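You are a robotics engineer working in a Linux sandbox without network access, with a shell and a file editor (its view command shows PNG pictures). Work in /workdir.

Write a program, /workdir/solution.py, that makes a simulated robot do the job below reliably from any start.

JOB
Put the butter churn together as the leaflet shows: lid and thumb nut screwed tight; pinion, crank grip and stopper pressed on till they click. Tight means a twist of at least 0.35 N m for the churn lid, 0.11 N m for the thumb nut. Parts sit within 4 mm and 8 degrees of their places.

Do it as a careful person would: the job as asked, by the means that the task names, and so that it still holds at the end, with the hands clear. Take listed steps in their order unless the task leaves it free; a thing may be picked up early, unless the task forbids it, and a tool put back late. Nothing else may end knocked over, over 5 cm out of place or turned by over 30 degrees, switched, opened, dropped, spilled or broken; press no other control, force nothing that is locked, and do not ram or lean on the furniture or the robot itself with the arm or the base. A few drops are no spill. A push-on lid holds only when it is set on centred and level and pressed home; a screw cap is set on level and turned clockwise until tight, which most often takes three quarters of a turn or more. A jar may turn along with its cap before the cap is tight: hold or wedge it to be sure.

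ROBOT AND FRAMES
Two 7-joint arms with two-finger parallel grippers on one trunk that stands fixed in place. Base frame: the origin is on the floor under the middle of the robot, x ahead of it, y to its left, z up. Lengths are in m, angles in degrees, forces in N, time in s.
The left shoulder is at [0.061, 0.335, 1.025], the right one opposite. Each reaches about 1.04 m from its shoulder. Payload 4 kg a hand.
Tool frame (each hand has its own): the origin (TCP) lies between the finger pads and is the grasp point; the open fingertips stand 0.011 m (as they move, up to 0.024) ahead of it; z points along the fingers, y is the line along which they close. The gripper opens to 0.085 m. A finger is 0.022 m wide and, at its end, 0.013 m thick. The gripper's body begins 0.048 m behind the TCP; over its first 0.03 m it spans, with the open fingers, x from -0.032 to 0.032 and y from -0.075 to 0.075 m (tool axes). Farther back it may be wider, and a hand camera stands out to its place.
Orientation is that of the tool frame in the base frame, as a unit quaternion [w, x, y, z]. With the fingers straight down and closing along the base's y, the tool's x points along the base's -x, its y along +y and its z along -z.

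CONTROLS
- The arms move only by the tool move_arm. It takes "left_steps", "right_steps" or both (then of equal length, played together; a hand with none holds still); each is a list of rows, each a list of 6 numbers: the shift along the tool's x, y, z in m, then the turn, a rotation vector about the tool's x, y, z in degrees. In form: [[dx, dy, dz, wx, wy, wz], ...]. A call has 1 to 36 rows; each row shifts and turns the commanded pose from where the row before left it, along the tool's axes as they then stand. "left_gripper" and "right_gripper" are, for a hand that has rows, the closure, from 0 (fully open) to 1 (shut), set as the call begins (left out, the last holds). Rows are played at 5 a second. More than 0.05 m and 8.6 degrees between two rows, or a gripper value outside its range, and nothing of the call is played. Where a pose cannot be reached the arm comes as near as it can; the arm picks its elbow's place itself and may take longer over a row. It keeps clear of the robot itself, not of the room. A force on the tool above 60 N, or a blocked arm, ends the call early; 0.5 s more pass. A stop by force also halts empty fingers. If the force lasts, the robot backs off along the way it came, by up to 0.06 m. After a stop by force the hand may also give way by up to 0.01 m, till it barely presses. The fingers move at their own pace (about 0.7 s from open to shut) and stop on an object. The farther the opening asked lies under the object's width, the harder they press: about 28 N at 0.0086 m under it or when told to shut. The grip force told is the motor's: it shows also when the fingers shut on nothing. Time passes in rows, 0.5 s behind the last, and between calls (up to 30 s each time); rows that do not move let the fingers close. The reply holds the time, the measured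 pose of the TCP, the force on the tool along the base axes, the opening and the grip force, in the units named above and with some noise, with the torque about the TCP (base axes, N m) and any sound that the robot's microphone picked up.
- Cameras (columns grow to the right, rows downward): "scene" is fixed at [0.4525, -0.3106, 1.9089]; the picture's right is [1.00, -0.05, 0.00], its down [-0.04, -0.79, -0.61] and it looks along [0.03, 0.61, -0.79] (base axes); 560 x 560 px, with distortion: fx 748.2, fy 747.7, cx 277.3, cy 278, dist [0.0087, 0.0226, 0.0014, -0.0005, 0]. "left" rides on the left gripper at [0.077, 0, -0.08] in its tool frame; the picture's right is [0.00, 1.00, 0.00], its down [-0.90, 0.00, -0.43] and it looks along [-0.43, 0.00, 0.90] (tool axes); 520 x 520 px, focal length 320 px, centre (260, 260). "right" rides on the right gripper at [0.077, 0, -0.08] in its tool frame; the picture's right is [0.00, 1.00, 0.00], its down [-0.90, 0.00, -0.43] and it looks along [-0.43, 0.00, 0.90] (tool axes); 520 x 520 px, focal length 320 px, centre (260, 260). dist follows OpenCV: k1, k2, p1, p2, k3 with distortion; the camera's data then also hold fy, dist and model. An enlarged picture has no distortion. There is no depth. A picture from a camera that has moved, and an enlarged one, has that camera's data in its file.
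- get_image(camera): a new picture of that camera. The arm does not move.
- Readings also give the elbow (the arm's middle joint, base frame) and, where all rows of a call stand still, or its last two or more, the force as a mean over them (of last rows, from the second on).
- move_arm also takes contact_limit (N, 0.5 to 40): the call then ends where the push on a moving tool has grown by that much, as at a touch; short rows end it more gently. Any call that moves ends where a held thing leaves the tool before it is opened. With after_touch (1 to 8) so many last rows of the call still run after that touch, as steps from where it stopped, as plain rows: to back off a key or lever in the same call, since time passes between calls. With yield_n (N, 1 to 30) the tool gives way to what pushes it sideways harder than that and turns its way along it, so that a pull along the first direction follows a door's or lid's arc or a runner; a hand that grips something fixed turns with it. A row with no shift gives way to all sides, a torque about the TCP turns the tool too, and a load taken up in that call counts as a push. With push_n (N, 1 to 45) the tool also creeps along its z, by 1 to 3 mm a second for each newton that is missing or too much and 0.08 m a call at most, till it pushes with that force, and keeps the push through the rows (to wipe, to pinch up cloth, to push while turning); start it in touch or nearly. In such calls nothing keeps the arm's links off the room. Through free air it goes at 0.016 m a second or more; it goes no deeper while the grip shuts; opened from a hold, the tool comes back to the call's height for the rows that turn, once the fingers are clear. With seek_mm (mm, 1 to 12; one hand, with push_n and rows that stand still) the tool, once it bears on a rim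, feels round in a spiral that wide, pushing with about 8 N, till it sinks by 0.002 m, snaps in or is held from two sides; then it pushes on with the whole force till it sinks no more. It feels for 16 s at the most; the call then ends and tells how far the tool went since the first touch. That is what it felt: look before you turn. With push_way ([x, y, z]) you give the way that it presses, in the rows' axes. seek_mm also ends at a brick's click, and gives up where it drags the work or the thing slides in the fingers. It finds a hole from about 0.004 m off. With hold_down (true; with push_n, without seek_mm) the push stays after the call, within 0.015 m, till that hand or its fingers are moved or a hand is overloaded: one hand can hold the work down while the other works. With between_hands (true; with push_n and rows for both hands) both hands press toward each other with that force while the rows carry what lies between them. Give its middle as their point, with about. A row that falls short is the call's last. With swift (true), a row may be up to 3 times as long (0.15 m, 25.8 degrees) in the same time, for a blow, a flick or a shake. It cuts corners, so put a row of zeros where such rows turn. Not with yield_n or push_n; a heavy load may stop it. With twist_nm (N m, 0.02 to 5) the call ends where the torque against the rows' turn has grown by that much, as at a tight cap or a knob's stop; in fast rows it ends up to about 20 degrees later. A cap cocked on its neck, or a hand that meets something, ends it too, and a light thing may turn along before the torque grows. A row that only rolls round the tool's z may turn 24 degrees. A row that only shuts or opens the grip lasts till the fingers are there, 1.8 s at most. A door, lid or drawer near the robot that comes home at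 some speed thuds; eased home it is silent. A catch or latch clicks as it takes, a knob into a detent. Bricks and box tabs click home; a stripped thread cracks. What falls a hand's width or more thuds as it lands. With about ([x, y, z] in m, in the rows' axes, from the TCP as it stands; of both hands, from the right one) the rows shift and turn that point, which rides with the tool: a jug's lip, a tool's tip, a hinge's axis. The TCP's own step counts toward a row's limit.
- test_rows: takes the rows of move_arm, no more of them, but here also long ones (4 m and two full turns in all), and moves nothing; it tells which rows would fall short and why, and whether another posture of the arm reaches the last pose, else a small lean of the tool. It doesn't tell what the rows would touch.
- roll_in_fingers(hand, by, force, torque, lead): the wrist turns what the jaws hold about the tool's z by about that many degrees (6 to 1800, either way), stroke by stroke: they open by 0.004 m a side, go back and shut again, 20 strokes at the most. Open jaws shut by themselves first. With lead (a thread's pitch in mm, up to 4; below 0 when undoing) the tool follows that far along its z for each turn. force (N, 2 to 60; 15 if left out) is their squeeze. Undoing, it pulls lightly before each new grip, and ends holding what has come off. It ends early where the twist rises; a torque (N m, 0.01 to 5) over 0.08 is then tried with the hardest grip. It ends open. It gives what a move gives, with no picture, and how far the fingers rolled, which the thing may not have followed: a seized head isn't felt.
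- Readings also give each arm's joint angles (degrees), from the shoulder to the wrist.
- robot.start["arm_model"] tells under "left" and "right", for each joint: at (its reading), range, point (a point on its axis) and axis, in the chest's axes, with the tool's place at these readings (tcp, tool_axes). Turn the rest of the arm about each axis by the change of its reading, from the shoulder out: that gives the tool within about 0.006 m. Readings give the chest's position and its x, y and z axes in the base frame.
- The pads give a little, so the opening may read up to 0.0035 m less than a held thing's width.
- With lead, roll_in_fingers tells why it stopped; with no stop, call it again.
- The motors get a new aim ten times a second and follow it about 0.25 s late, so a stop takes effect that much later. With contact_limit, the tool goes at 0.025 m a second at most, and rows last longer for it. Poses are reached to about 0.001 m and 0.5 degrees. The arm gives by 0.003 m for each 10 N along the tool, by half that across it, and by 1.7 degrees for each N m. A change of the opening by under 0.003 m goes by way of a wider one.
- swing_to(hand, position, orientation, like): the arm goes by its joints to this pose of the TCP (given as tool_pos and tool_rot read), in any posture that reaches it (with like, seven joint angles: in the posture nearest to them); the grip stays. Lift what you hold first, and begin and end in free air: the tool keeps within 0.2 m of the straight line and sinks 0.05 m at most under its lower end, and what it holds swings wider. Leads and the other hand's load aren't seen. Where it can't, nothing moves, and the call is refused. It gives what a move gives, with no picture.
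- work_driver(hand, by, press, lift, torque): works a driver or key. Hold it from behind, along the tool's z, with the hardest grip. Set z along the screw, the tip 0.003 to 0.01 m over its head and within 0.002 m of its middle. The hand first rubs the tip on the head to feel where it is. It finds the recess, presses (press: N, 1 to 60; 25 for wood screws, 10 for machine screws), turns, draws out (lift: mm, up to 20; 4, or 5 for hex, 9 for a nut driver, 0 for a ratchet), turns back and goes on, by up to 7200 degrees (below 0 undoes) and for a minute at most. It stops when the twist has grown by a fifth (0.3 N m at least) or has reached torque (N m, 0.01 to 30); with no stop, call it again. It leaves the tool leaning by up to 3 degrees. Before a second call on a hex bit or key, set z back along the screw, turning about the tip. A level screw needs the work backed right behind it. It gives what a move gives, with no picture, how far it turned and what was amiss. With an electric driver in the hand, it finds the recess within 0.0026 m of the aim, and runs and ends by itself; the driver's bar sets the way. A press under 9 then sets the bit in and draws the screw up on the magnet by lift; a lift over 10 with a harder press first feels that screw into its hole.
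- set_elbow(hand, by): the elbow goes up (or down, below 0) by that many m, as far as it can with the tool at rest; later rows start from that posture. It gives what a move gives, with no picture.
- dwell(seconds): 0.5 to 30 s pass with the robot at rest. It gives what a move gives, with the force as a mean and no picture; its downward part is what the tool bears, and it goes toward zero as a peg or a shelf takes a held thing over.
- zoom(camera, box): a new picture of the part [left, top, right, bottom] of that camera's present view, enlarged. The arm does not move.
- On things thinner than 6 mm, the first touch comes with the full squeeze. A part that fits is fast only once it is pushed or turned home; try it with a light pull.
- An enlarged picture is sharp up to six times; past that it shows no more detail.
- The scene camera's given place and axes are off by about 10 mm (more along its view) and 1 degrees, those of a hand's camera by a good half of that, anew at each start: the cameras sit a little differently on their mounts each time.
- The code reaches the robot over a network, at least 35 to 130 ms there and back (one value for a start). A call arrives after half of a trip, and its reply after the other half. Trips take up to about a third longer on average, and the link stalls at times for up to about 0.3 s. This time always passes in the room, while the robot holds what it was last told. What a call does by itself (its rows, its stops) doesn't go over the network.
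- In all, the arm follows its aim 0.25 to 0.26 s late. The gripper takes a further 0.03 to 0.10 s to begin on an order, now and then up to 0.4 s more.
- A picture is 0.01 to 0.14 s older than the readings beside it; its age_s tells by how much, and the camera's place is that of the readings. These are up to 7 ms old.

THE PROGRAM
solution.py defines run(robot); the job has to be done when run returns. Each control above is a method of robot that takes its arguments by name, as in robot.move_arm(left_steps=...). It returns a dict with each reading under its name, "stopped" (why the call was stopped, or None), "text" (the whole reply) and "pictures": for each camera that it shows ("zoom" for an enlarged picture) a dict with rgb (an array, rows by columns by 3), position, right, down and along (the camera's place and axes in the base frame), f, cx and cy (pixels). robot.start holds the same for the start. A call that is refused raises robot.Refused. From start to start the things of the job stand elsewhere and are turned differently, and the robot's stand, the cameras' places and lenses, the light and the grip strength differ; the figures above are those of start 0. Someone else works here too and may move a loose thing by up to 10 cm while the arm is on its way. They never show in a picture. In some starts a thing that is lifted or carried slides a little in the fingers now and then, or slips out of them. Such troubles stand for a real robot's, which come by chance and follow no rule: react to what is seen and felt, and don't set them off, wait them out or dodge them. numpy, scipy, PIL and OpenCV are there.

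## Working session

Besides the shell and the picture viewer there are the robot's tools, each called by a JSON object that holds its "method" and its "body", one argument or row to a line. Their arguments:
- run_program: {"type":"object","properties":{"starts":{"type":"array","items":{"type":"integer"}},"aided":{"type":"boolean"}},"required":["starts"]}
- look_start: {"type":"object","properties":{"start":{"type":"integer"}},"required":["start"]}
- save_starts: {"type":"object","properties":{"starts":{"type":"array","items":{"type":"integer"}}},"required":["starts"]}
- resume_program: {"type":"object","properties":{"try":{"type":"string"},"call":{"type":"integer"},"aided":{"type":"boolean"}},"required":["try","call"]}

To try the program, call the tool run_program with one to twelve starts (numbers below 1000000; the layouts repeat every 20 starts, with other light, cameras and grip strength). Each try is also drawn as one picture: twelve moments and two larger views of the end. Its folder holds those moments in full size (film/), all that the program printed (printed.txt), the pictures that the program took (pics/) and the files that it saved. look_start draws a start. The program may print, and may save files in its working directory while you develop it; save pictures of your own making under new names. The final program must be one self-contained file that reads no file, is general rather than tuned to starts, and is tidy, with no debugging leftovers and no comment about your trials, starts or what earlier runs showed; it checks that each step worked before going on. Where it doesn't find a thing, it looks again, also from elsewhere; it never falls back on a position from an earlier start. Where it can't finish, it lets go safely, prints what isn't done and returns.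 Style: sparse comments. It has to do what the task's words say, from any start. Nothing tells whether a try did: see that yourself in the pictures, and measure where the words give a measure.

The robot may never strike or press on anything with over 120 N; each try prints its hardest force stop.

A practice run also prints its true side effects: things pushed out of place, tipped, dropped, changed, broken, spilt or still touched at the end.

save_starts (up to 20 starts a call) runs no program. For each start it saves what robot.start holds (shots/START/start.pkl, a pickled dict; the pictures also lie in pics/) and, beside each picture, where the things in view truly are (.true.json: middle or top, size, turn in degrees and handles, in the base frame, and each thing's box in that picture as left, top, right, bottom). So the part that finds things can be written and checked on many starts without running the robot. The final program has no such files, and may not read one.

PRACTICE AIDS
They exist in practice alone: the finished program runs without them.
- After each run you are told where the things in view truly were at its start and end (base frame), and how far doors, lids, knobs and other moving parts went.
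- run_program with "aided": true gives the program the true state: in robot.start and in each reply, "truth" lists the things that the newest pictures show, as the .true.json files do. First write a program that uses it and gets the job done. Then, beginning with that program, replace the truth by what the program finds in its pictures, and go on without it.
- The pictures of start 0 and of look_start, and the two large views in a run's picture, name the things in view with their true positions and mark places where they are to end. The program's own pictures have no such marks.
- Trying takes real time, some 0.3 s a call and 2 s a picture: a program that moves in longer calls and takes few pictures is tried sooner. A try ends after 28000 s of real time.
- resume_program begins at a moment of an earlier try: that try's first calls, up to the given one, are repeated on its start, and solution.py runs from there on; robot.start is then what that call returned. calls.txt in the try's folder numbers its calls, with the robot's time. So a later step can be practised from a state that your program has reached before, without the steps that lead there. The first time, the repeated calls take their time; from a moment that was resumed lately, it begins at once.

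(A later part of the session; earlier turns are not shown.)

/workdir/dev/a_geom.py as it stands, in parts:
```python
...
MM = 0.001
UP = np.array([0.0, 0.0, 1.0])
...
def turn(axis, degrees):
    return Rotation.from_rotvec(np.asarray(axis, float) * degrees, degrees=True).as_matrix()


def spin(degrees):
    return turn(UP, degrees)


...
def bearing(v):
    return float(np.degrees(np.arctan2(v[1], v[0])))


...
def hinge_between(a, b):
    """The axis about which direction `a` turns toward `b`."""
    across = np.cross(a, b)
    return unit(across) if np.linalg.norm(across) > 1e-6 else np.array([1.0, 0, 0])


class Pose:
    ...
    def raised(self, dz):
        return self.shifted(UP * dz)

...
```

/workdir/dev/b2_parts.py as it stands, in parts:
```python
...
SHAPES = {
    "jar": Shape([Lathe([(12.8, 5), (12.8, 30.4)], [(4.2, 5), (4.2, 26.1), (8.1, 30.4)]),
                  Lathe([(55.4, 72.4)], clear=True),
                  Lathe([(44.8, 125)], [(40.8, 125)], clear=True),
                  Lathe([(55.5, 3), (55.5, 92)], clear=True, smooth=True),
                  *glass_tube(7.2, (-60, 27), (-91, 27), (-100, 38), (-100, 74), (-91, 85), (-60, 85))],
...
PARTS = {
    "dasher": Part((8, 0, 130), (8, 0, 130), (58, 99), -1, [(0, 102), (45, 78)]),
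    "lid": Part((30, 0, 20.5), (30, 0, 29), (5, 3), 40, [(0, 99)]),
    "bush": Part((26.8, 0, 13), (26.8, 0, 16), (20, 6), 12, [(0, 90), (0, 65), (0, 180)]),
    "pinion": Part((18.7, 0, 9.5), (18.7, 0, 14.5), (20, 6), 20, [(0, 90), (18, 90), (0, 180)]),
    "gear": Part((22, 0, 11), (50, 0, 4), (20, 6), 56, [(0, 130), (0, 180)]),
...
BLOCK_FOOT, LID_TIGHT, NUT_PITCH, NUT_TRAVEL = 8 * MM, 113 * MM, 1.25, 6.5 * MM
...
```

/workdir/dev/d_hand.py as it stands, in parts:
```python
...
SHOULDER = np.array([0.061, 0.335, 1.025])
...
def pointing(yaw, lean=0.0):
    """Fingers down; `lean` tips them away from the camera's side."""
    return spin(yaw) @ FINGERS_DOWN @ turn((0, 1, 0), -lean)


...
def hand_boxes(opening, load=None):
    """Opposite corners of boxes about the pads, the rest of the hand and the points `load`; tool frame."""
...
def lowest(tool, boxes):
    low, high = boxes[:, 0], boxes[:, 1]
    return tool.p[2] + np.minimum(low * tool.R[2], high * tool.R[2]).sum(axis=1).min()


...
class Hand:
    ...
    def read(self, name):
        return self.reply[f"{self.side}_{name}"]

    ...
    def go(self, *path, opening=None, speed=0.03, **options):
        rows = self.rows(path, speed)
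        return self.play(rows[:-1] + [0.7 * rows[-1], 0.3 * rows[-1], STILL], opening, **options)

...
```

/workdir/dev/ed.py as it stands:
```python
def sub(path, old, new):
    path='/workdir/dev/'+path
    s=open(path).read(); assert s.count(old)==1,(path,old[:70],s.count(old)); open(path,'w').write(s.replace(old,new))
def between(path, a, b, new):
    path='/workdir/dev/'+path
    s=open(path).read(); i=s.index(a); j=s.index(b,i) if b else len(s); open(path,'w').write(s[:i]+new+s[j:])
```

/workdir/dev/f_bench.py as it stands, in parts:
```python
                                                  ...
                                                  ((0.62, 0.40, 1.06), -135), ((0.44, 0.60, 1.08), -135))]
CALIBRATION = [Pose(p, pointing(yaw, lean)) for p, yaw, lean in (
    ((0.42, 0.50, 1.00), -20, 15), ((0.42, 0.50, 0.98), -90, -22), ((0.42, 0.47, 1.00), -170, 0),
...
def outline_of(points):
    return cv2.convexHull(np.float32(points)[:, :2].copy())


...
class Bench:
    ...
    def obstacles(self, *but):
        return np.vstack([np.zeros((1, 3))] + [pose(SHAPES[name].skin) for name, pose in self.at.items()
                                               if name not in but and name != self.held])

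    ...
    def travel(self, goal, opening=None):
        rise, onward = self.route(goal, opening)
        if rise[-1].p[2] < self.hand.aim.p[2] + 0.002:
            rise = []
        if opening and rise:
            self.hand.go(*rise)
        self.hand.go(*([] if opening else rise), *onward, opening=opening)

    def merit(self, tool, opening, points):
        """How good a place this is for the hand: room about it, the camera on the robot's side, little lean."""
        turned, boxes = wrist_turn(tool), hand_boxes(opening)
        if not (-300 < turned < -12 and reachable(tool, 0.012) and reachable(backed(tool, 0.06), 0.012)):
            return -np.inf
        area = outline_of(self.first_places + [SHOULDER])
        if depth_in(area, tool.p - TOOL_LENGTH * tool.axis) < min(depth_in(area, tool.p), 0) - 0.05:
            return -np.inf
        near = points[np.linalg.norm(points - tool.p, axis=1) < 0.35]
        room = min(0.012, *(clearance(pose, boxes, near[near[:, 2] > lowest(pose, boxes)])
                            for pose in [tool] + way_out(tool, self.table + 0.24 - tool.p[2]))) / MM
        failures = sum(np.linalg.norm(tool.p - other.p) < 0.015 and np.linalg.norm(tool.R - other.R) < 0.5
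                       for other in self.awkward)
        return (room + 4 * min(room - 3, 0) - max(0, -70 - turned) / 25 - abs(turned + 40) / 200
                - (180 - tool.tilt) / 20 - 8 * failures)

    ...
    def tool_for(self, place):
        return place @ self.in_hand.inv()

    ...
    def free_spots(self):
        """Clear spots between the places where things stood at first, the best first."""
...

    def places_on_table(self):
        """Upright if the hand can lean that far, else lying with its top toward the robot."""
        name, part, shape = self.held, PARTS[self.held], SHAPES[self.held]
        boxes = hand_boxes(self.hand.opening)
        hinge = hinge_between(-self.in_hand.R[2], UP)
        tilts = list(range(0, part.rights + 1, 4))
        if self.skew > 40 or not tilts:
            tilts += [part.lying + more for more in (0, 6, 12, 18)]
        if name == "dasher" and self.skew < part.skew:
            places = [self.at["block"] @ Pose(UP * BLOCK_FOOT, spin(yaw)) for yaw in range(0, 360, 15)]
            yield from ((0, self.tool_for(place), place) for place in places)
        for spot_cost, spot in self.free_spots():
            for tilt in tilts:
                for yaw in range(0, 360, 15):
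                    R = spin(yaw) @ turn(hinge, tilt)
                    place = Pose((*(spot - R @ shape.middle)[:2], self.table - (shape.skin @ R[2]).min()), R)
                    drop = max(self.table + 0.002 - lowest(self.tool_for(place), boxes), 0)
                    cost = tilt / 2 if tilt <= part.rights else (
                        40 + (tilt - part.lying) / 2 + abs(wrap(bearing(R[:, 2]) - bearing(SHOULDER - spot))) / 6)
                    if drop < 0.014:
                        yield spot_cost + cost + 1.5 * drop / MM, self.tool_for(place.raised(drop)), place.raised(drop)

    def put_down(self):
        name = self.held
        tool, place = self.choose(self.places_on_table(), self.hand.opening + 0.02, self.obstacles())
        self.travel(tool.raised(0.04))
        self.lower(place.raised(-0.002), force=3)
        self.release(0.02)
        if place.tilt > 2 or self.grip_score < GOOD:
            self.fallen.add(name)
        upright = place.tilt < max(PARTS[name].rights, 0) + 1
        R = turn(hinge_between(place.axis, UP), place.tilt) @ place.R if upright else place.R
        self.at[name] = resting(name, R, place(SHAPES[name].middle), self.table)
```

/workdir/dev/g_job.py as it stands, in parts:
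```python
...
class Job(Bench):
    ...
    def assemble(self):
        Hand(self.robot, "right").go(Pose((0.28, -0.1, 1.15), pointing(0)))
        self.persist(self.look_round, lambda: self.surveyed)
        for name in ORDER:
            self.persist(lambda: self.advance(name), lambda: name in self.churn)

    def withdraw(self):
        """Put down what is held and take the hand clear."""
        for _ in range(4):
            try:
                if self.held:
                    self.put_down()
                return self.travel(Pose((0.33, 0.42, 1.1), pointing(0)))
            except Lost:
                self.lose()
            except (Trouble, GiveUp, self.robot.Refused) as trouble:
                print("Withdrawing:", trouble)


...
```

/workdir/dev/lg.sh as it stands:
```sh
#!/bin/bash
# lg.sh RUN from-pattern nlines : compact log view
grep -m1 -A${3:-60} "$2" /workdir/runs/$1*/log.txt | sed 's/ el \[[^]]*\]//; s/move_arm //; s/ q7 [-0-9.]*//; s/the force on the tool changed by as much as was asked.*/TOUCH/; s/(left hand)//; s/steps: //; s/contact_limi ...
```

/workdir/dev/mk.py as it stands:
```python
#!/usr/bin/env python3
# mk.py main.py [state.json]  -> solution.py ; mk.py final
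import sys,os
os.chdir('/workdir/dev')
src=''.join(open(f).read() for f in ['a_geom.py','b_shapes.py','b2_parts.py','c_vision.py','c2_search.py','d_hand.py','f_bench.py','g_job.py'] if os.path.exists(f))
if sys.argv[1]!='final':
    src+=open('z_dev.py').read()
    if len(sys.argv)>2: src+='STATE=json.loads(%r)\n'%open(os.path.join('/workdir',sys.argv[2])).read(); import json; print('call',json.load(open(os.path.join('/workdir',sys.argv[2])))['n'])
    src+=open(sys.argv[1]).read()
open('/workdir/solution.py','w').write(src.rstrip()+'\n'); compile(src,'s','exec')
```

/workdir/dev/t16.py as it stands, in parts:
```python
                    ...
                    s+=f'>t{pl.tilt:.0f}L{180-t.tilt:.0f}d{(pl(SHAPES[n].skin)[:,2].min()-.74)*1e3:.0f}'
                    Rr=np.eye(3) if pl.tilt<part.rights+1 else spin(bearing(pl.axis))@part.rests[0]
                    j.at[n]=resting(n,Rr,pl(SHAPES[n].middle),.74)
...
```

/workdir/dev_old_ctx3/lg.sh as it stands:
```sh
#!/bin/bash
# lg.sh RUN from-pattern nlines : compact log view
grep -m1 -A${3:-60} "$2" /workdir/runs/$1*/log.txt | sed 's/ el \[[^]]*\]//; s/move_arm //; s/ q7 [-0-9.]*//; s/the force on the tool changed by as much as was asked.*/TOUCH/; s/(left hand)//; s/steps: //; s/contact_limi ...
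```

```bash
cd /workdir && python3 - <<'E'
exec(open('/workdir/dev/ed.py').read())
F,G,C='f_bench.py','g_job.py','c2_search.py'
between(F,'    def places_on_table','    def put_down','''    def places_on_table(self):
        """Upright if the hand can lean that far, else lying so that it can lean far in the next grasp."""
        name, part, shape = self.held, PARTS[self.held], SHAPES[self.held]
        boxes, points = hand_boxes(self.hand.opening), self.obstacles()
        hinge = hinge_between(-self.in_hand.R[2], UP)
        tilts = [(tilt, tilt / 2) for tilt in range(0, part.rights + 1, 4)]
        if self.skew > 40:
            tilts += [(part.lying + more, 40 + more / 2) for more in (0, 6, 12, 18)] + [(180, 60)] * (self.skew > 130)
        if name == "dasher" and self.skew < part.skew:
            places = [self.at["block"] @ Pose(UP * BLOCK_FOOT, spin(yaw)) for yaw in range(0, 360, 15)]
            yield from ((0, self.tool_for(place), place) for place in places)
        for spot_cost, spot in self.free_spots():
            for top in range(0, 360, 15):
                waist = np.append(spot[:2] + spin(top)[:2, 0] * (part.waist - shape.middle)[2], self.table + 0.025)
                regrasp = Pose(waist, turn(spin(top)[:, 1], 50) @ pointing(top))
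                hindrance = np.clip(8 - self.merit(regrasp, part.waist_width + 0.022, points), 0, 40)
                for tilt, cost in tilts:
                    R = spin(top + 90 - bearing(hinge)) @ turn(hinge, tilt)
                    place = Pose((*(spot - R @ shape.middle)[:2], self.table - (shape.skin @ R[2]).min()), R)
                    drop = max(self.table + 0.002 - lowest(self.tool_for(place), boxes), 0)
                    if drop < 0.014:
                        cost += spot_cost + 1.5 * drop / MM + hindrance * (tilt > part.rights)
                        yield cost, self.tool_for(place.raised(drop)), place.raised(drop)

''')
sub(F,'area = outline_of(self.first_places + [SHOULDER])','area = outline_of(self.first_places + [SHOULDER, PARKED.p])')
sub(F,'''CALIBRATION = ''','''PARKED, CLEAR = Pose((0.28, -0.1, 1.15), pointing(0)), Pose((0.33, 0.42, 1.1), pointing(0))
CALIBRATION = ''')
sub(G,'go(Pose((0.28, -0.1, 1.15), pointing(0)))','go(PARKED)')
sub(G,'self.travel(Pose((0.33, 0.42, 1.1), pointing(0)))','self.travel(CLEAR)')
sub('t16.py','Rr=np.eye(3) if pl.tilt<part.rights+1 else','Rr=np.eye(3) if pl.tilt<part.rights+1 else pl.R if pl.tilt>170 else')
E
OMP_NUM_THREADS=1 python3 dev/t16.py 1 | sed 's/ ([0-9]*s)//g; s/ L0s0OK/ ok/g'; dev/mk.py e0.py
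```

```text
dasher 0/0: ok | 102/0: L20s122>t102L20d0 L48s54OK | 102/90: L40s62>t102L40d1 L52s50OK | 102/180: L12s90>t102L12d0 L52s50OK | 102/270: L52s50OK | 78/0: L16s94>t102L8d0 L52s50OK | 78/90: L12s90>t102L12d0 L52s50OK | 78/180: L12s66>t102L36d0 L52s50OK | 78/270: L68s10OK
lid 0/0: ok | 99/0: L0s99>t40L59d0 ok | 99/90: L4s103>t32L71d0 ok | 99/180: L24s75>t16L59d0 ok | 99/270: L68s31>t4L27d0 ok
bush 0/0: L8s8OK | 90/0: L12s102>t90L12d0 L40s50>t8L42d0 ok | 90/90: L24s114>t102L12d0 L36s54>t12L42d0 ok | 90/180: L20s70>t12L58d4 ok | 90/270: L52s38>t8L30d0 ok | 65/0: L12s77>t90L13d0 L36s54>t12L42d0 ok | 65/90: L24s89>t90L1d0 L44s46>t4L42d0 ok | 65/180: L20s45>t4L41d0 ok | 65/270: L52s13>t0L13d0 ok | 180/0: L52s128>t102L26d0 L40s50>t8L42d0 ok
pinion 0/0: ok | 90/0: L8s82>t90L8d0 L40s50>t8L42d0 ok | 90/90: L36s54>t8L46d0 ok | 90/180: L16s74>t20L54d0 ok | 90/270: L52s38>t8L30d0 ok | 90/0: L8s82>t90L8d0 L40s50>t8L42d0 ok | 90/90: L36s54>t8L46d0 ok | 90/180: L16s74>t20L54d0 ok | 90/270: L52s38>t8L30d0 ok | 180/0: L52s128>t108L20d0 L40s50>t8L42d0 ok
gear 0/0: ok | 130/0: L36s94>t52L42d0 ok | 130/90: L12s118>t130L12d0 L48s82>t52L30d0 ok | 130/180: L12s118>t130L12d0 L48s82>t52L30d0 ok | 130/270: L32s98>t56L42d0 ok | 180/0: L48s132>t130L2d0 L48s82>t52L30d0 ok
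crank 0/0: ok | 90/0: L36s54>t36L18d0 ok | 90/90: L32s58>t36L22d1 ok | 90/180: L32s58>t36L22d1 ok | 90/270: L48s42>t28L14d0 ok | 90/0: L36s54>t36L18d0 ok | 90/90: L32s58>t36L22d1 ok | 90/180: L32s58>t36L22d1 ok | 90/270: L48s42>t28L14d0 ok
nut 0/0: ok | 90/0: L16s74>t16L58d4 ok | 90/90: L24s66>t16L50d0 ok | 90/180: L36s54>t12L42d0 ok | 90/270: L28s62>t16L46d6 ok | 90/0: L16s74>t16L58d4 ok | 90/90: L24s66>t16L50d0 ok | 90/180: L36s54>t12L42d0 ok | 90/270: L28s62>t16L46d6 ok | 180/0: L48s132>t102L30d0 L40s50>t8L42d0 ok
grip 0/0: L8s8OK | 84/0: L8s92>t84L8d0 L36s48>t0L48d0 ok | 84/90: X | 84/180: L36s48>t0L48d0 ok | 84/270: X | 180/0: L52s128>t102L26d0 L36s48>t0L48d0 ok
stopper 0/0: ok | 90/0: L12s102>t90L12d1 L40s50>t8L42d0 ok | 90/90: L8s82>t90L8d1 L40s50>t8L42d0 ok | 90/180: L12s78>t90L12d1 L40s50>t8L42d0 ok | 90/270: L8s98>t90L8d0 L40s50>t8L42d0 ok | 180/0: L8s172>t180L8d1 L44s136>t108L28d0 L40s50>t8L42d0 ok
```

{"method": "run_program", "body": {
  "starts": [2],
  "aided": true
}}

```text
start 2: the program ran to its end; ended at 636 s after 284 calls; force stops 0; side effects: none; picture: runs/022_start2/film.png
truly, at the start (base frame, m): churn jar middle [0.533, 0.497, 0.802], turned -62.0 degrees; churn dasher middle [0.475, 0.668, 0.829], turned 35.0 degrees; shaft bush middle [0.375, 0.423, 0.75], turned 69.0 degrees; drive gear middle [0.305, 0.639, 0.752], turned 49.0 degrees; churn crank middle [0.527, 0.314, 0.756], turned -18.0 degrees; churn lid middle [0.735, 0.368, 0.782], turned -18.0 degrees; pinion gear middle [0.352, 0.524, 0.75], turned 44.0 degrees; thumb nut middle [0.601, 0.357, 0.751], turned 57.0 degrees; crank grip middle [0.585, 0.256, 0.762], turned 69.0 degrees; stopper middle [0.275, 0.698, 0.754], turned 52.0 degrees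; dasher block middle [0.475, 0.668, 0.754], turned 35.0 degrees
truly, at the end (base frame, m): churn jar middle [0.534, 0.5, 0.802], turned -64.0 degrees; churn dasher middle [0.546, 0.47, 0.827], turned -23.0 degrees; shaft bush middle [0.395, 0.597, 0.75], turned 109.0 degrees; drive gear middle [0.305, 0.639, 0.752], turned 49.0 degrees; churn crank middle [0.527, 0.314, 0.756], turned -18.0 degrees; churn lid middle [0.546, 0.476, 0.896], turned -62.0 degrees; pinion gear middle [0.352, 0.524, 0.75], turned 44.0 degrees; thumb nut middle [0.601, 0.357, 0.751], turned 57.0 degrees; crank grip middle [0.585, 0.256, 0.762], turned 69.0 degrees; stopper middle [0.275, 0.698, 0.754], turned 52.0 degrees
Stopped: it does not go on. Not fitted: bush, pinion, gear, crank, nut, grip, stopper
dasher@62:T it does not go on; dasher@72:T it does not go on; dasher@84:T it does not go on; bush@156:T it does not go on; bush@163:T it has slid in the fingers; bush@183:T it does not go on; bush@199:T it does not go on; bush@206:T it has slid in the fingers; bush@227:T it does not go on; bush@235:T it does not go on; bush@250:T it does not go on; bush@263:T it does not go on; bush@277:T it does not go on
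```

```bash
cd /workdir && grep -v "^ *#" runs/022_start2/log.txt | head -16 | cut -c1-260; dev/lg.sh 022 "> set_on dasher" 62 190 | grep -v "^ *<"
```

```text
> search jar dasher lid bush pinion gear crank nut grip stopper
 scan jar:0.64@544,474,t0#4 gear:0.85@305,640,t0#6 dasher:0.69@476,671,t1#7 bush:0.92@375,425,t0#12 dasher:0.66@476,671,t1#13 crank:0.25@502,686,t0#13 pinion:0.29@273,701,t0#14 stopper:0.56@274,700,t0#14 crank:0.67@527,315,t0#15 pinion:0.64@352,525,t0#16 crank
 scan lid:0.71@733,370,t1#25 nut:0.81@600,358,t0#26
< search [] 
table 0.7403742009776668
SURVEY block:2.9 jar:2.7/-1 bush:1.4 gear:1.5 nut:1.5 lid:2.0/-0 dasher:2.9 crank:1.4/0 grip:1.3 pinion:1.5 stopper:2.0
locate jar Fit(544.9,474.7,737.4 yaw -62.4 tilt 0.0) s=0.53
> pick dasher
 AT dasher (475.8,670.3,748.4 yaw 34.5 tilt 0.0) mid [0.4758 0.6703 0.8294]
 TRUTH churn dasher [0.475, 0.668, 0.829] 35.0 tilt 0 [0.748, 0.91]
 grip dasher s=0.62 skew 1.0 (1.0,-0.0,-155.1 yaw 35.2 tilt 1.0) True
> set_on dasher
 locate jar Fit(545.0,474.7,737.4 yaw -62.5 tilt 0.0) s=0.59
 grip dasher s=0.61 skew 0.9 (0.9,-0.1,-155.3 yaw 34.9 tilt 0.9) True
 > slide_on (545.0,474.7,743.9 yaw 7.5 tilt 0.0) (545.0,474.7,767.9 yaw 7.5 tilt 0.0)
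 < slide_on False 
> set_on dasher
 #56 t155.8 {17} (581.7,455.2,1042.5 yaw -27.3 tilt 0.8) F [-0.3, 0.4, -0.2] Tz 0.0 w 0.008
 locate jar Fit(545.0,474.7,737.4 yaw -62.5 tilt 0.0) s=0.59
 grip dasher s=0.61 skew 0.9 (0.9,-0.1,-155.3 yaw 34.9 tilt 0.9) True
 #59 t158.2 {5} (545.3,473.5,1038.7 yaw -27.4 tilt 0.6) F [-0.7, -0.1, -0.7] Tz 0.0 w 0.008
 #60 t163.6 {24, cl: 6} (546.3,474.0,928.8 yaw -27.4 tilt 0.6) F [1.1, -0.3, -1.1] Tz 0.02 w 0.008
 > slide_on (545.0,474.7,743.9 yaw 7.5 tilt 0.0) (545.0,474.7,767.9 yaw 7.5 tilt 0.0)
  #61 t165.8 {9, cl: 6} (546.8,473.6,901.7 yaw -27.4 tilt 0.8) F [-0.7, -1.2, 0.4] Tz 0.0 w 0.008 stopped in row 8 : TOUCH
  #62 t167.4 {5, push_n: 7.0} (547.1,473.6,901.7 yaw -27.4 tilt 0.9) F [-1.0, -1.5, 6.6] Tz -0.01 w 0.008
! set_on Trouble('it does not go on')
> set_on dasher
 #63 t170.6 {13} (584.6,474.9,1038.6 yaw 2.6 tilt 1.1) F [0.7, 0.1, -1.3] Tz 0.0 w 0.008
 #64 t171.6 {2} (584.6,475.0,1038.6 yaw 2.6 tilt 1.1) F [-0.2, 0.4, -1.7] Tz -0.02 w 0.008
 #65 t172.6 {2} (584.6,475.0,1038.6 yaw 2.6 tilt 1.1) F [-0.2, 0.8, -1.7] Tz 0.02 w 0.008
 #66 t173.5 {2} (584.7,475.0,1038.6 yaw 2.6 tilt 1.1) F [0.3, -0.6, -0.5] Tz 0.0 w 0.008
 locate jar Fit(544.9,474.7,737.4 yaw -62.6 tilt 0.0) s=0.57
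 grip dasher s=0.66 skew 1.4 (2.8,-0.1,-155.5 yaw 36.2 tilt 1.4) True
 #69 t175.7 {5} (545.5,473.6,1038.1 yaw 1.3 tilt 1.4) F [-0.4, -0.5, -0.4] Tz 0.0 w 0.008
 #70 t181.1 {24, cl: 6} (544.9,474.6,930.7 yaw 1.3 tilt 1.5) F [0.3, -0.5, -0.8] Tz 0.02 w 0.008
 > slide_on (544.9,474.7,743.9 yaw 37.4 tilt 0.0) (544.9,474.7,767.9 yaw 37.4 tilt 0.0)
  #71 t183.5 {9, cl: 6} (546.0,473.8,901.7 yaw 1.1 tilt 1.2) F [0.9, -0.1, 0.9] Tz -0.02 w 0.008 stopped in row 9 : TOUCH
  #72 t185.1 {5, push_n: 7.0} (546.9,473.9,901.7 yaw 1.1 tilt 1.4) F [-1.1, -1.4, 5.2] Tz -0.03 w 0.008
! set_on Trouble('it does not go on')
> set_on dasher
 #73 t189.5 {19} (572.2,441.9,1039.4 yaw -48.9 tilt 1.4) F [1.1, 0.3, -0.8] Tz 0.03 w 0.008
 #74 t190.4 {2} (572.2,441.9,1039.4 yaw -48.9 tilt 1.4) F [0.7, 0.4, -0.7] Tz -0.03 w 0.008
 #75 t191.4 {2} (572.2,441.9,1039.4 yaw -48.8 tilt 1.4) F [0.1, -0.6, -0.8] Tz -0.02 w 0.008
 #76 t192.4 {2} (572.2,441.9,1039.4 yaw -48.9 tilt 1.4) F [-1.1, -0.1, -1.2] Tz 0.0 w 0.008
 locate jar Fit(545.0,475.1,737.4 yaw -62.3 tilt 0.0) s=0.62
 grip dasher s=0.61 skew 1.7 (3.8,-0.1,-155.6 yaw 37.4 tilt 1.7) True
 #79 t194.8 {5} (544.6,473.8,1038.4 yaw -49.4 tilt 1.9) F [0.2, -0.3, -0.8] Tz -0.03 w 0.008
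 #80 t200.1 {24, cl: 6} (544.8,475.9,928.8 yaw -49.4 tilt 1.9) F [0.7, -0.2, 0.2] Tz -0.01 w 0.008
 > slide_on (545.0,475.1,743.9 yaw -12.3 tilt 0.0) (545.0,475.1,767.9 yaw -12.3 tilt 0.0)
  #81 t201.4 {9, cl: 6} (544.9,474.1,924.7 yaw -49.8 tilt 2.0) F [-0.9, -0.2, 0.3] Tz 0.04 w 0.008 stopped in row 4 : TOUCH
  #82 t203.0 {5, push_n: 7.0} (544.8,473.6,920.0 yaw -49.9 tilt 1.6) F [-0.3, -1.0, -0.1] Tz 0.04 w 0.008
  #83 t204.9 {7, cl: 6} (545.1,473.9,901.7 yaw -49.8 tilt 1.6) F [-0.3, -0.5, 0.7] Tz -0.07 w 0.008 stopped in row 7 : TOUCH
  #84 t206.4 {5, push_n: 7.0} (545.4,474.0,901.7 yaw -49.8 tilt 1.6) F [-1.4, -0.3, 6.4] Tz 0.0 w 0.008
! set_on Trouble('it does not go on')
> set_on dasher
 #85 t209.5 {12} (558.6,434.2,1038.5 yaw -69.6 tilt 1.6) F [-0.2, 0.2, -0.5] Tz 0.05 w 0.008
 #86 t210.5 {2} (558.6,434.2,1038.6 yaw -69.6 tilt 1.6) F [-0.2, 0.1, -1.3] Tz -0.02 w 0.008
 #87 t211.4 {2} (558.6,434.2,1038.5 yaw -69.6 tilt 1.6) F [-0.5, -0.6, -0.9] Tz 0.01 w 0.008
 #88 t212.4 {2} (558.6,434.2,1038.5 yaw -69.6 tilt 1.6) F [-0.8, -0.4, -1.4] Tz 0.01 w 0.008
 locate jar Fit(545.1,474.8,737.4 yaw -62.2 tilt 0.0) s=0.58
 grip dasher s=0.62 skew 3.0 (6.9,-0.1,-155.5 yaw 40.6 tilt 3.0) True
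 #91 t215.1 {6} (545.1,473.3,1039.2 yaw -72.7 tilt 3.2) F [0.6, 0.1, -0.8] Tz -0.01 w 0.008
 #92 t220.4 {24, cl: 6} (545.8,473.3,929.0 yaw -72.7 tilt 3.2) F [-0.2, -0.6, -0.6] Tz 0.0 w 0.008
 > slide_on (545.1,474.8,743.9 yaw -32.2 tilt 0.0) (545.1,474.8,767.9 yaw -32.2 tilt 0.0)
  #93 t222.8 {9, cl: 6} (545.8,472.7,901.6 yaw -72.7 tilt 2.9) F [-0.8, -0.9, 0.2] Tz 0.0 w 0.008 stopped in row 9 : TOUCH
  #94 t224.4 {5, push_n: 7.0} (546.2,472.7,901.5 yaw -72.7 tilt 3.1) F [-2.5, -0.6, 6.8] Tz 0.0 w 0.008
> fasten dasher
 #95 t226.2 {1, gripper: 0.647} (545.9,472.6,901.5 yaw -72.7 tilt 3.1) F [-0.4, 0.5, -0.5] Tz -0.03 w 0.0298
 #96 t228.0 {6} (546.3,469.7,958.2 yaw -72.7 tilt 3.1) F [-0.1, 0.4, 0.1] Tz -0.04 w 0.0298
 #97 t228.9 {2} (546.2,469.7,957.9 yaw -72.7 tilt 3.1) F [-0.5, -0.1, -0.4] Tz 0.04 w 0.0298
 #98 t229.9 {2} (546.3,469.7,958.0 yaw -72.7 tilt 3.1) F [0.4, -0.9, 0.3] Tz 0.0 w 0.0298
 #99 t230.8 {2} (546.3,469.7,958.0 yaw -72.7 tilt 3.1) F [-0.3, -0.3, 0.6] Tz -0.01 w 0.0298
 locate dasher Fit(546.4,473.5,744.6 yaw -31.7 tilt 0.1) s=0.65
 TRUTH churn jar [0.533, 0.497, 0.802] -62.0 tilt 0 [0.74, 0.865]
 TRUTH churn dasher [0.545, 0.473, 0.828] -32.0 tilt 0 [0.747, 0.909]
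```

```bash
cd /workdir; ls dev; wc -l dev/[a-g]*.py dev/z_dev.py; cat dev/mk.py; cat dev/a_geom.py
```

```text
a_geom.py
b2_parts.py
b_shapes.py
c2_search.py
c_vision.py
d_hand.py
e0.py
e1.py
e10.py
e11.py
e2.py
e3.py
e4.py
e5.py
e6.py
e7.py
e8.py
e9.py
ed.py
f_bench.py
g_job.py
geo.py
lg.sh
lib0.py
mk.py
off.py
ortho.py
ov.py
t1.py
t10.py
t11.py
t12.py
t13.py
t14.py
t15.py
t16.py
t2.py
t3.py
t4.py
t5.py
t6.py
t7.py
t8.py
t9.py
z_dev.py
   85 dev/a_geom.py
   83 dev/b2_parts.py
  131 dev/b_shapes.py
  121 dev/c2_search.py
  177 dev/c_vision.py
  234 dev/d_hand.py
    0 dev/e0.py
   17 dev/e1.py
   30 dev/e10.py
   36 dev/e11.py
   33 dev/e2.py
   32 dev/e3.py
   11 dev/e4.py
   21 dev/e5.py
   11 dev/e6.py
   14 dev/e7.py
   12 dev/e8.py
   10 dev/e9.py
    6 dev/ed.py
  391 dev/f_bench.py
  263 dev/g_job.py
   29 dev/geo.py
  100 dev/z_dev.py
 1847 total
#!/usr/bin/env python3
# mk.py main.py [state.json]  -> solution.py ; mk.py final
import sys,os
os.chdir('/workdir/dev')
src=''.join(open(f).read() for f in ['a_geom.py','b_shapes.py','b2_parts.py','c_vision.py','c2_search.py','d_hand.py','f_bench.py','g_job.py'] if os.path.exists(f))
if sys.argv[1]!='final':
    src+=open('z_dev.py').read()
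    if len(sys.argv)>2: src+='STATE=json.loads(%r)\n'%open(os.path.join('/workdir',sys.argv[2])).read(); import json; print('call',json.load(open(os.path.join('/workdir',sys.argv[2])))['n'])
    src+=open(sys.argv[1]).read()
open('/workdir/solution.py','w').write(src.rstrip()+'\n'); compile(src,'s','exec')
"""Puts the butter churn together with the left hand, in the leaflet's order."""
import cv2
import numpy as np
from scipy.optimize import least_squares
from scipy.spatial.transform import Rotation

MM = 0.001
UP = np.array([0.0, 0.0, 1.0])


# ---------------------------------------------------------------- geometry

def turn(axis, degrees):
    return Rotation.from_rotvec(np.asarray(axis, float) * degrees, degrees=True).as_matrix()


def spin(degrees):
    return turn(UP, degrees)


def wrap(angle, period=360.0):
    return (angle + period / 2) % period - period / 2


def unit(v):
    return v / np.linalg.norm(v, axis=-1, keepdims=True)


def bearing(v):
    return float(np.degrees(np.arctan2(v[1], v[0])))


def angle_between(a, b):
    return float(np.degrees(np.arccos(np.clip(unit(a) @ unit(b), -1, 1))))


def hinge_between(a, b):
    """The axis about which direction `a` turns toward `b`."""
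    across = np.cross(a, b)
    return unit(across) if np.linalg.norm(across) > 1e-6 else np.array([1.0, 0, 0])


class Pose:
    def __init__(self, p=(0, 0, 0), R=None):
        self.p = np.array(p, float)
        self.R = np.eye(3) if R is None else np.array(R, float)

    def __matmul__(self, other):
        return Pose(self.p + self.R @ other.p, self.R @ other.R)

    def __call__(self, points):
        return np.asarray(points) @ self.R.T + self.p

    def inv(self):
        return Pose(-self.R.T @ self.p, self.R.T)

    def shifted(self, d):
        return Pose(self.p + d, self.R)

    def raised(self, dz):
        return self.shifted(UP * dz)

    def at_height(self, z):
        return self.raised(z - self.p[2])

    def turned(self, R, pivot):
        return Pose(pivot + R @ (self.p - pivot), R @ self.R)

    @property
    def axis(self):
        return self.R[:, 2]

    @property
    def yaw(self):
        return bearing(self.R[:, 0])

    @property
    def tilt(self):
        return angle_between(self.axis, UP)


def small_move(v):
    return Pose(v[:3], Rotation.from_rotvec(v[3:]).as_matrix())
```

```bash
cd /workdir; cat dev/b_shapes.py dev/b2_parts.py
```

```text
# ------------------------------------------------------------------ shapes

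def line_samples(a, b, gap):
    n = max(1, int(np.linalg.norm(b - a) / gap + 0.5))
    s = (np.arange(n)[:, None] + 0.5) / n
    return a + s * (b - a), np.tile(unit(b - a), (n, 1))


class Lathe:
    """A turned solid. Outline and bore are (radius, height) lists in mm, from the bottom up."""

    def __init__(self, outline, bore=(), at=(0, 0, 0), R=None, clear=False, smooth=False):
        self.outline = np.array(outline, float) * MM
        self.bore = np.array(bore, float).reshape(-1, 2) * MM
        self.pose = Pose(np.array(at) * MM, R)
        self.clear, self.smooth = clear, smooth

    def contains(self, P):
        r, z = np.hypot(P[..., 0], P[..., 1]), P[..., 2]
        hit = r < np.interp(z, self.outline[:, 1], self.outline[:, 0], 0, 0)
        if len(self.bore):
            hit &= r >= np.interp(z, self.bore[:, 1], self.bore[:, 0], 0, 0)
        return hit

    def rings(self, gap, profile):
        for r, z in profile:
            a = np.linspace(0, 2 * np.pi, max(10, int(2 * np.pi * r / gap)), endpoint=False)
            c, s = np.cos(a), np.sin(a)
            yield np.column_stack([r * c, r * s, z + 0 * a]), np.column_stack([-s, c, 0 * a])

    def skin(self, gap):
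        return np.vstack([p for p, _ in self.rings(gap, self.outline)])

    def edges(self, eye, gap):
        if not self.smooth:
            yield from self.rings(gap, np.vstack([self.outline, self.bore]))
        away = max(np.hypot(eye[0], eye[1]), 1e-6)
        for (r0, z0), (r1, z1) in zip(self.outline, self.outline[1:]):
            if z1 - z0 < 1e-4:
                continue
            cos = (r0 + (r1 - r0) / (z1 - z0) * (eye[2] - z0)) / away
            for side in (-1, 1) if abs(cos) < 1 else ():
                a = np.arctan2(eye[1], eye[0]) + side * np.arccos(cos)
                d = np.array([np.cos(a), np.sin(a), 0])
                yield line_samples(r0 * d + z0 * UP, r1 * d + z1 * UP, gap)


class Prism:
    """A star-shaped polygon in mm, drawn up between two heights."""

    def __init__(self, corners, z0, z1, at=(0, 0, 0), R=None, bore=0, upright_edges=True):
        self.corners = np.column_stack([np.array(corners, float) * MM, np.zeros(len(corners))])
        self.z, self.bore = (z0 * MM, z1 * MM), bore * MM
        self.pose = Pose(np.array(at) * MM, R)
        self.clear, self.upright_edges = False, upright_edges
        rim = np.vstack([np.linspace(a, b, 30, endpoint=False) for a, b in self.sides()])
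        angles = np.arctan2(rim[:, 1], rim[:, 0])
        self.radius = np.interp(np.linspace(-np.pi, np.pi, 1441), angles,
                                np.hypot(rim[:, 0], rim[:, 1]), period=2 * np.pi)

    def sides(self):
        return zip(self.corners, np.roll(self.corners, -1, axis=0))

    def contains(self, P):
        hit = (P[..., 2] > self.z[0]) & (P[..., 2] < self.z[1])
        x, y = P[hit][:, 0], P[hit][:, 1]
        r = np.hypot(x, y)
        hit[hit] = (r < self.radius[(np.arctan2(y, x) * 720 / np.pi + 720.5).astype(int)]) & (r >= self.bore)
        return hit

    def skin(self, gap):
        return np.vstack([self.corners + z * UP for z in self.z])

    def edges(self, eye, gap):
        for a, b in self.sides():
            for z in self.z:
                yield line_samples(a + z * UP, b + z * UP, gap)
            if self.upright_edges:
                yield line_samples(a + self.z[0] * UP, a + self.z[1] * UP, 2 * gap)


def box(length, width, z0, z1, at=(0, 0, 0), R=None):
    x, y = length / 2, width / 2
    return Prism([(x, y), (-x, y), (-x, -y), (x, -y)], z0, z1, at, R)


def glass_tube(radius, *path):
    """Straight pieces between (x, z) points."""
    return [Lathe([(radius, 0), (radius, np.hypot(x1 - x0, z1 - z0))], at=(x0, 0, z0), clear=True, smooth=True,
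                  R=turn((0, 1, 0), bearing((z1 - z0, x1 - x0)))) for (x0, z0), (x1, z1) in zip(path, path[1:])]


def cog(count, root, tip, foot, crest, z0, z1, bore=0):
    """A toothed disc; foot and crest are a tooth's widths as shares of the pitch."""
    tooth = ((-foot, root), (-crest, tip), (crest, tip), (foot, root))
    polar = [(2 * np.pi * (k + share / 2) / count, r) for k in range(count) for share, r in tooth]
    return [Prism([(r * np.cos(a), r * np.sin(a)) for a, r in polar], z0, z1, bore=bore, upright_edges=False),
            Lathe([(tip - 0.1, z0), (tip - 0.1, z1)], clear=True, smooth=True)]


class Shape:
    """Solids that make up one thing; it looks the same after a turn by `period` degrees (0: round)."""

    def __init__(self, solids, period=0, middle=None):
        self.solids, self.period = solids, period
        self.skins = [s.pose(s.skin(3 * MM)) for s in solids]
        self.skin = np.vstack(self.skins)
        self.middle = (self.skin.min(0) + self.skin.max(0)) / 2 if middle is None else np.multiply(middle, MM)
        self.reach = np.linalg.norm(self.skin - self.middle, axis=1).max()
        self.height = self.skin[:, 2].max()

    def contains(self, P):
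        hit = np.zeros(P.shape[:-1], bool)
        near = np.einsum("...i,...i", P - self.middle, P - self.middle) < self.reach ** 2
        Q = P[near]
        hit[near] = np.any([s.contains(s.pose.inv()(Q)) for s in self.solids if not s.clear], axis=0)
        return hit

    def hides(self, P, eye, start=0.7 * MM):
        length = min(np.linalg.norm(P - self.middle, axis=1).max() + self.reach, 0.25)
        steps = start + length * np.linspace(0, 1, 60) ** 1.7
        return self.contains(P[:, None] + unit(eye - P)[:, None] * steps[:, None]).any(axis=1)

    def edges(self, eye, gap):
        """Points and directions of the edges that show from `eye`, in the shape's own frame."""
        found = [(s.pose(p), t @ s.pose.R.T) for s in self.solids for p, t in s.edges(s.pose.inv()(eye), gap)]
        P, T = (np.vstack(part) for part in zip(*found))
        shown = ~self.hides(P + unit(eye - P) * 0.3 * MM + 0.1 * MM * unit(P - self.middle), eye)
        return P[shown], T[shown]


# ------------------------------------------------------------------- parts

SHAPES = {
    "jar": Shape([Lathe([(12.8, 5), (12.8, 30.4)], [(4.2, 5), (4.2, 26.1), (8.1, 30.4)]),
                  Lathe([(55.4, 72.4)], clear=True),
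                  Lathe([(44.8, 125)], [(40.8, 125)], clear=True),
                  Lathe([(55.5, 3), (55.5, 92)], clear=True, smooth=True),
                  *glass_tube(7.2, (-60, 27), (-91, 27), (-100, 38), (-100, 74), (-91, 85), (-60, 85))],
                 360, middle=(0, 0, 64)),
    "block": Shape([Lathe([(27.9, 0), (27.9, 7.6), (15.9, 7.6), (15.9, 28)], [(4.5, 8), (4.5, 28)])]),
    "dasher": Shape([Lathe([(2.6, 0), (3.9, 1.5), (3.9, 160.7), (2.7, 162)])] + [
        box(62, 5.8, z, z + 24, R=spin(a)) for z, a in ((26, 0), (26, 90), (58, 45), (58, 135))], 90),
    "lid": Shape([Lathe([(50.1, 0), (50.1, 17.6), (15, 17.6), (15, 32.7)],
                        [(47, 0), (46, 14), (8.1, 14), (8.1, 31.3), (9.4, 32.7)]),
                  Lathe([(12, 17.6), (12, 28.7)], [(7.4, 17.6), (7.4, 27.3), (8.7, 28.7)], at=(-33, 0, 0)),
                  Lathe([(10.9, 17.6), (10.9, 41.5), (4, 41.5), (4, 84), (3, 85)], at=(36.5, 0, 0)),
                  box(20, 21, 17.6, 32, at=(25, 0, 0))], 360),
    "bush": Shape([Lathe([(7.1, 0), (8.6, 1.5), (8.6, 12), (13.4, 12), (13.4, 20)], [(5.8, 0), (4.3, 1.5), (4.3, 20)])]),
    "pinion": Shape([Lathe([(9.35, 0), (9.35, 18.1), (8, 20)], [(5.7, 0), (4.1, 1.6), (4.1, 12)]),
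                     *cog(10, 9.35, 11.1, 0.7, 0.24, 0, 8.1, bore=6)], 36),
    "gear": Shape([Lathe([(11, 8), (11, 25)], [(4.3, 8), (4.3, 25)]),
                   *cog(26, 24.7, 26.9, 0.79, 0.24, 0, 8, bore=4.3)], 360 / 26),
    "crank": Shape([Lathe([(11, 0), (11, 12)], [(5.3, 0), (4.2, 1), (4.2, 12)]),
                    Lathe([(10.9, 0), (10.9, 12), (4, 12), (4, 30.4), (2.4, 32)], at=(60, 0, 0)),
                    box(44, 13.4, 0.4, 11.4, at=(30, 0, 0))], 360),
    "nut": Shape([Lathe([(8.9, 0), (8.9, 8.9)], [(5.5, 0), (4, 1.5), (4, 8.9)]),
                  *cog(12, 12.85, 13.8, 0.98, 0.22, 8.9, 22)], 30),
    "grip": Shape([Lathe([(9.5, 0), (9.5, 21.7), (13, 29.1), (13, 38.5), (7.9, 44)], [(5.5, 0), (4.1, 1.5), (4.1, 20)])]),
    "stopper": Shape([Lathe([(5.9, 0), (7.3, 1.5), (7.3, 10), (10.45, 10), (10.45, 26), (8.8, 28)])]),
}


class Part:
    """How a part is handled; lengths in mm, angles in degrees.

    hold:   the width between the pads, and the x and z of the fingertips on the upright part
    waist:  the same for the part that has fallen over, with the point that the pads are to cover
    slack:  how far it may sit askew and off centre in the fingers and still be fitted
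    rights: the tilt from which it settles upright
    rests:  its other ways to lie, as turns about its own z and then about y
    """

    def __init__(self, hold, waist, slack, rights, rests):
        self.width, self.tips = hold[0] * MM, np.array([hold[1], 0, hold[2]]) * MM
        self.waist_width, self.waist = waist[0] * MM, np.array([waist[1], 0, waist[2]]) * MM
        self.skew, self.offset, self.rights = slack[0], slack[1] * MM, rights
        self.rests = [turn((0, 1, 0), tilt) @ spin(roll) for roll, tilt in rests]
        self.lying = rests[0][1]


PARTS = {
    "dasher": Part((8, 0, 130), (8, 0, 130), (58, 99), -1, [(0, 102), (45, 78)]),
    "lid": Part((30, 0, 20.5), (30, 0, 29), (5, 3), 40, [(0, 99)]),
    "bush": Part((26.8, 0, 13), (26.8, 0, 16), (20, 6), 12, [(0, 90), (0, 65), (0, 180)]),
    "pinion": Part((18.7, 0, 9.5), (18.7, 0, 14.5), (20, 6), 20, [(0, 90), (18, 90), (0, 180)]),
    "gear": Part((22, 0, 11), (50, 0, 4), (20, 6), 56, [(0, 130), (0, 180)]),
    "crank": Part((14, 25, 2), (11, 30, 6), (10, 8), 44, [(90, 90), (-90, 90)]),
    "nut": Part((27.7, 0, 10), (27.7, 0, 15.5), (4, 1.8), 16, [(0, 90), (15, 90), (0, 180)]),
    "grip": Part((26, 0, 24), (26, 0, 33), (35, 6), 8, [(0, 84), (0, 180)]),
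    "stopper": Part((21, 0, 12), (21, 0, 18), (20, 6), 8, [(0, 90), (0, 180)]),
}
ORDER = tuple(PARTS)
PRESSED, SCREWED = ("pinion", "grip", "stopper"), ("lid", "nut")
BLOCK_FOOT, LID_TIGHT, NUT_PITCH, NUT_TRAVEL = 8 * MM, 113 * MM, 1.25, 6.5 * MM

# What each part goes on, where it comes to rest in that thing's frame and how far it slides on (mm).
SEATS = {"dasher": ("jar", (0, 0, 6.5), 24), "lid": ("jar", (0, 0, 118.5), 36), "bush": ("lid", (0, 0, 20.7), 35),
         "pinion": ("lid", (0, 0, 41), 15), "gear": ("lid", (36.5, 0, 41), 44), "crank": ("lid", (36.5, 0, 66), 19),
         "nut": ("lid", (36.5, 0, 85), 0), "grip": ("crank", (60, 0, 12), 20), "stopper": ("lid", (-33, 0, 18.7), 10)}

# The radius of each thing's patch in a picture (mm), and the least and most of its `colour_of`.
LOOKS = {"jar": (66, (-0.1, -0.06, -9, -9), (0.02, 0.06, 9, 9)),
         "dasher": (34, (0.1, 0.18, -9, -9), (0.26, 0.42, 9, 9)),
         "lid": (50, (-0.35, -0.9, -9, -9), (0.0, -0.25, 9, 9)),
         "bush": (17, (-0.05, -0.06, 0.05, -9), (0.06, 0.08, 9, 9)),
         "pinion": (15, (0.0, 0.05, -0.7, -9), (0.3, 1.0, 9, -0.3)),
         "gear": (29, (0.3, 0.0, -9, -9), (9, 0.9, 9, 9)),
         "crank": (15, (-0.06, -0.06, -9, -9), (0.07, 0.09, 9, 9)),
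         "nut": (17, (-0.04, -0.06, -9, -9), (0.1, 0.1, -0.4, 9)),
         "grip": (17, (0.2, 0.26, -9, -9), (0.36, 0.46, -0.5, 9)),
         "stopper": (15, (0.08, 0.58, -0.4, -0.15), (0.32, 9, 9, 9))}
```

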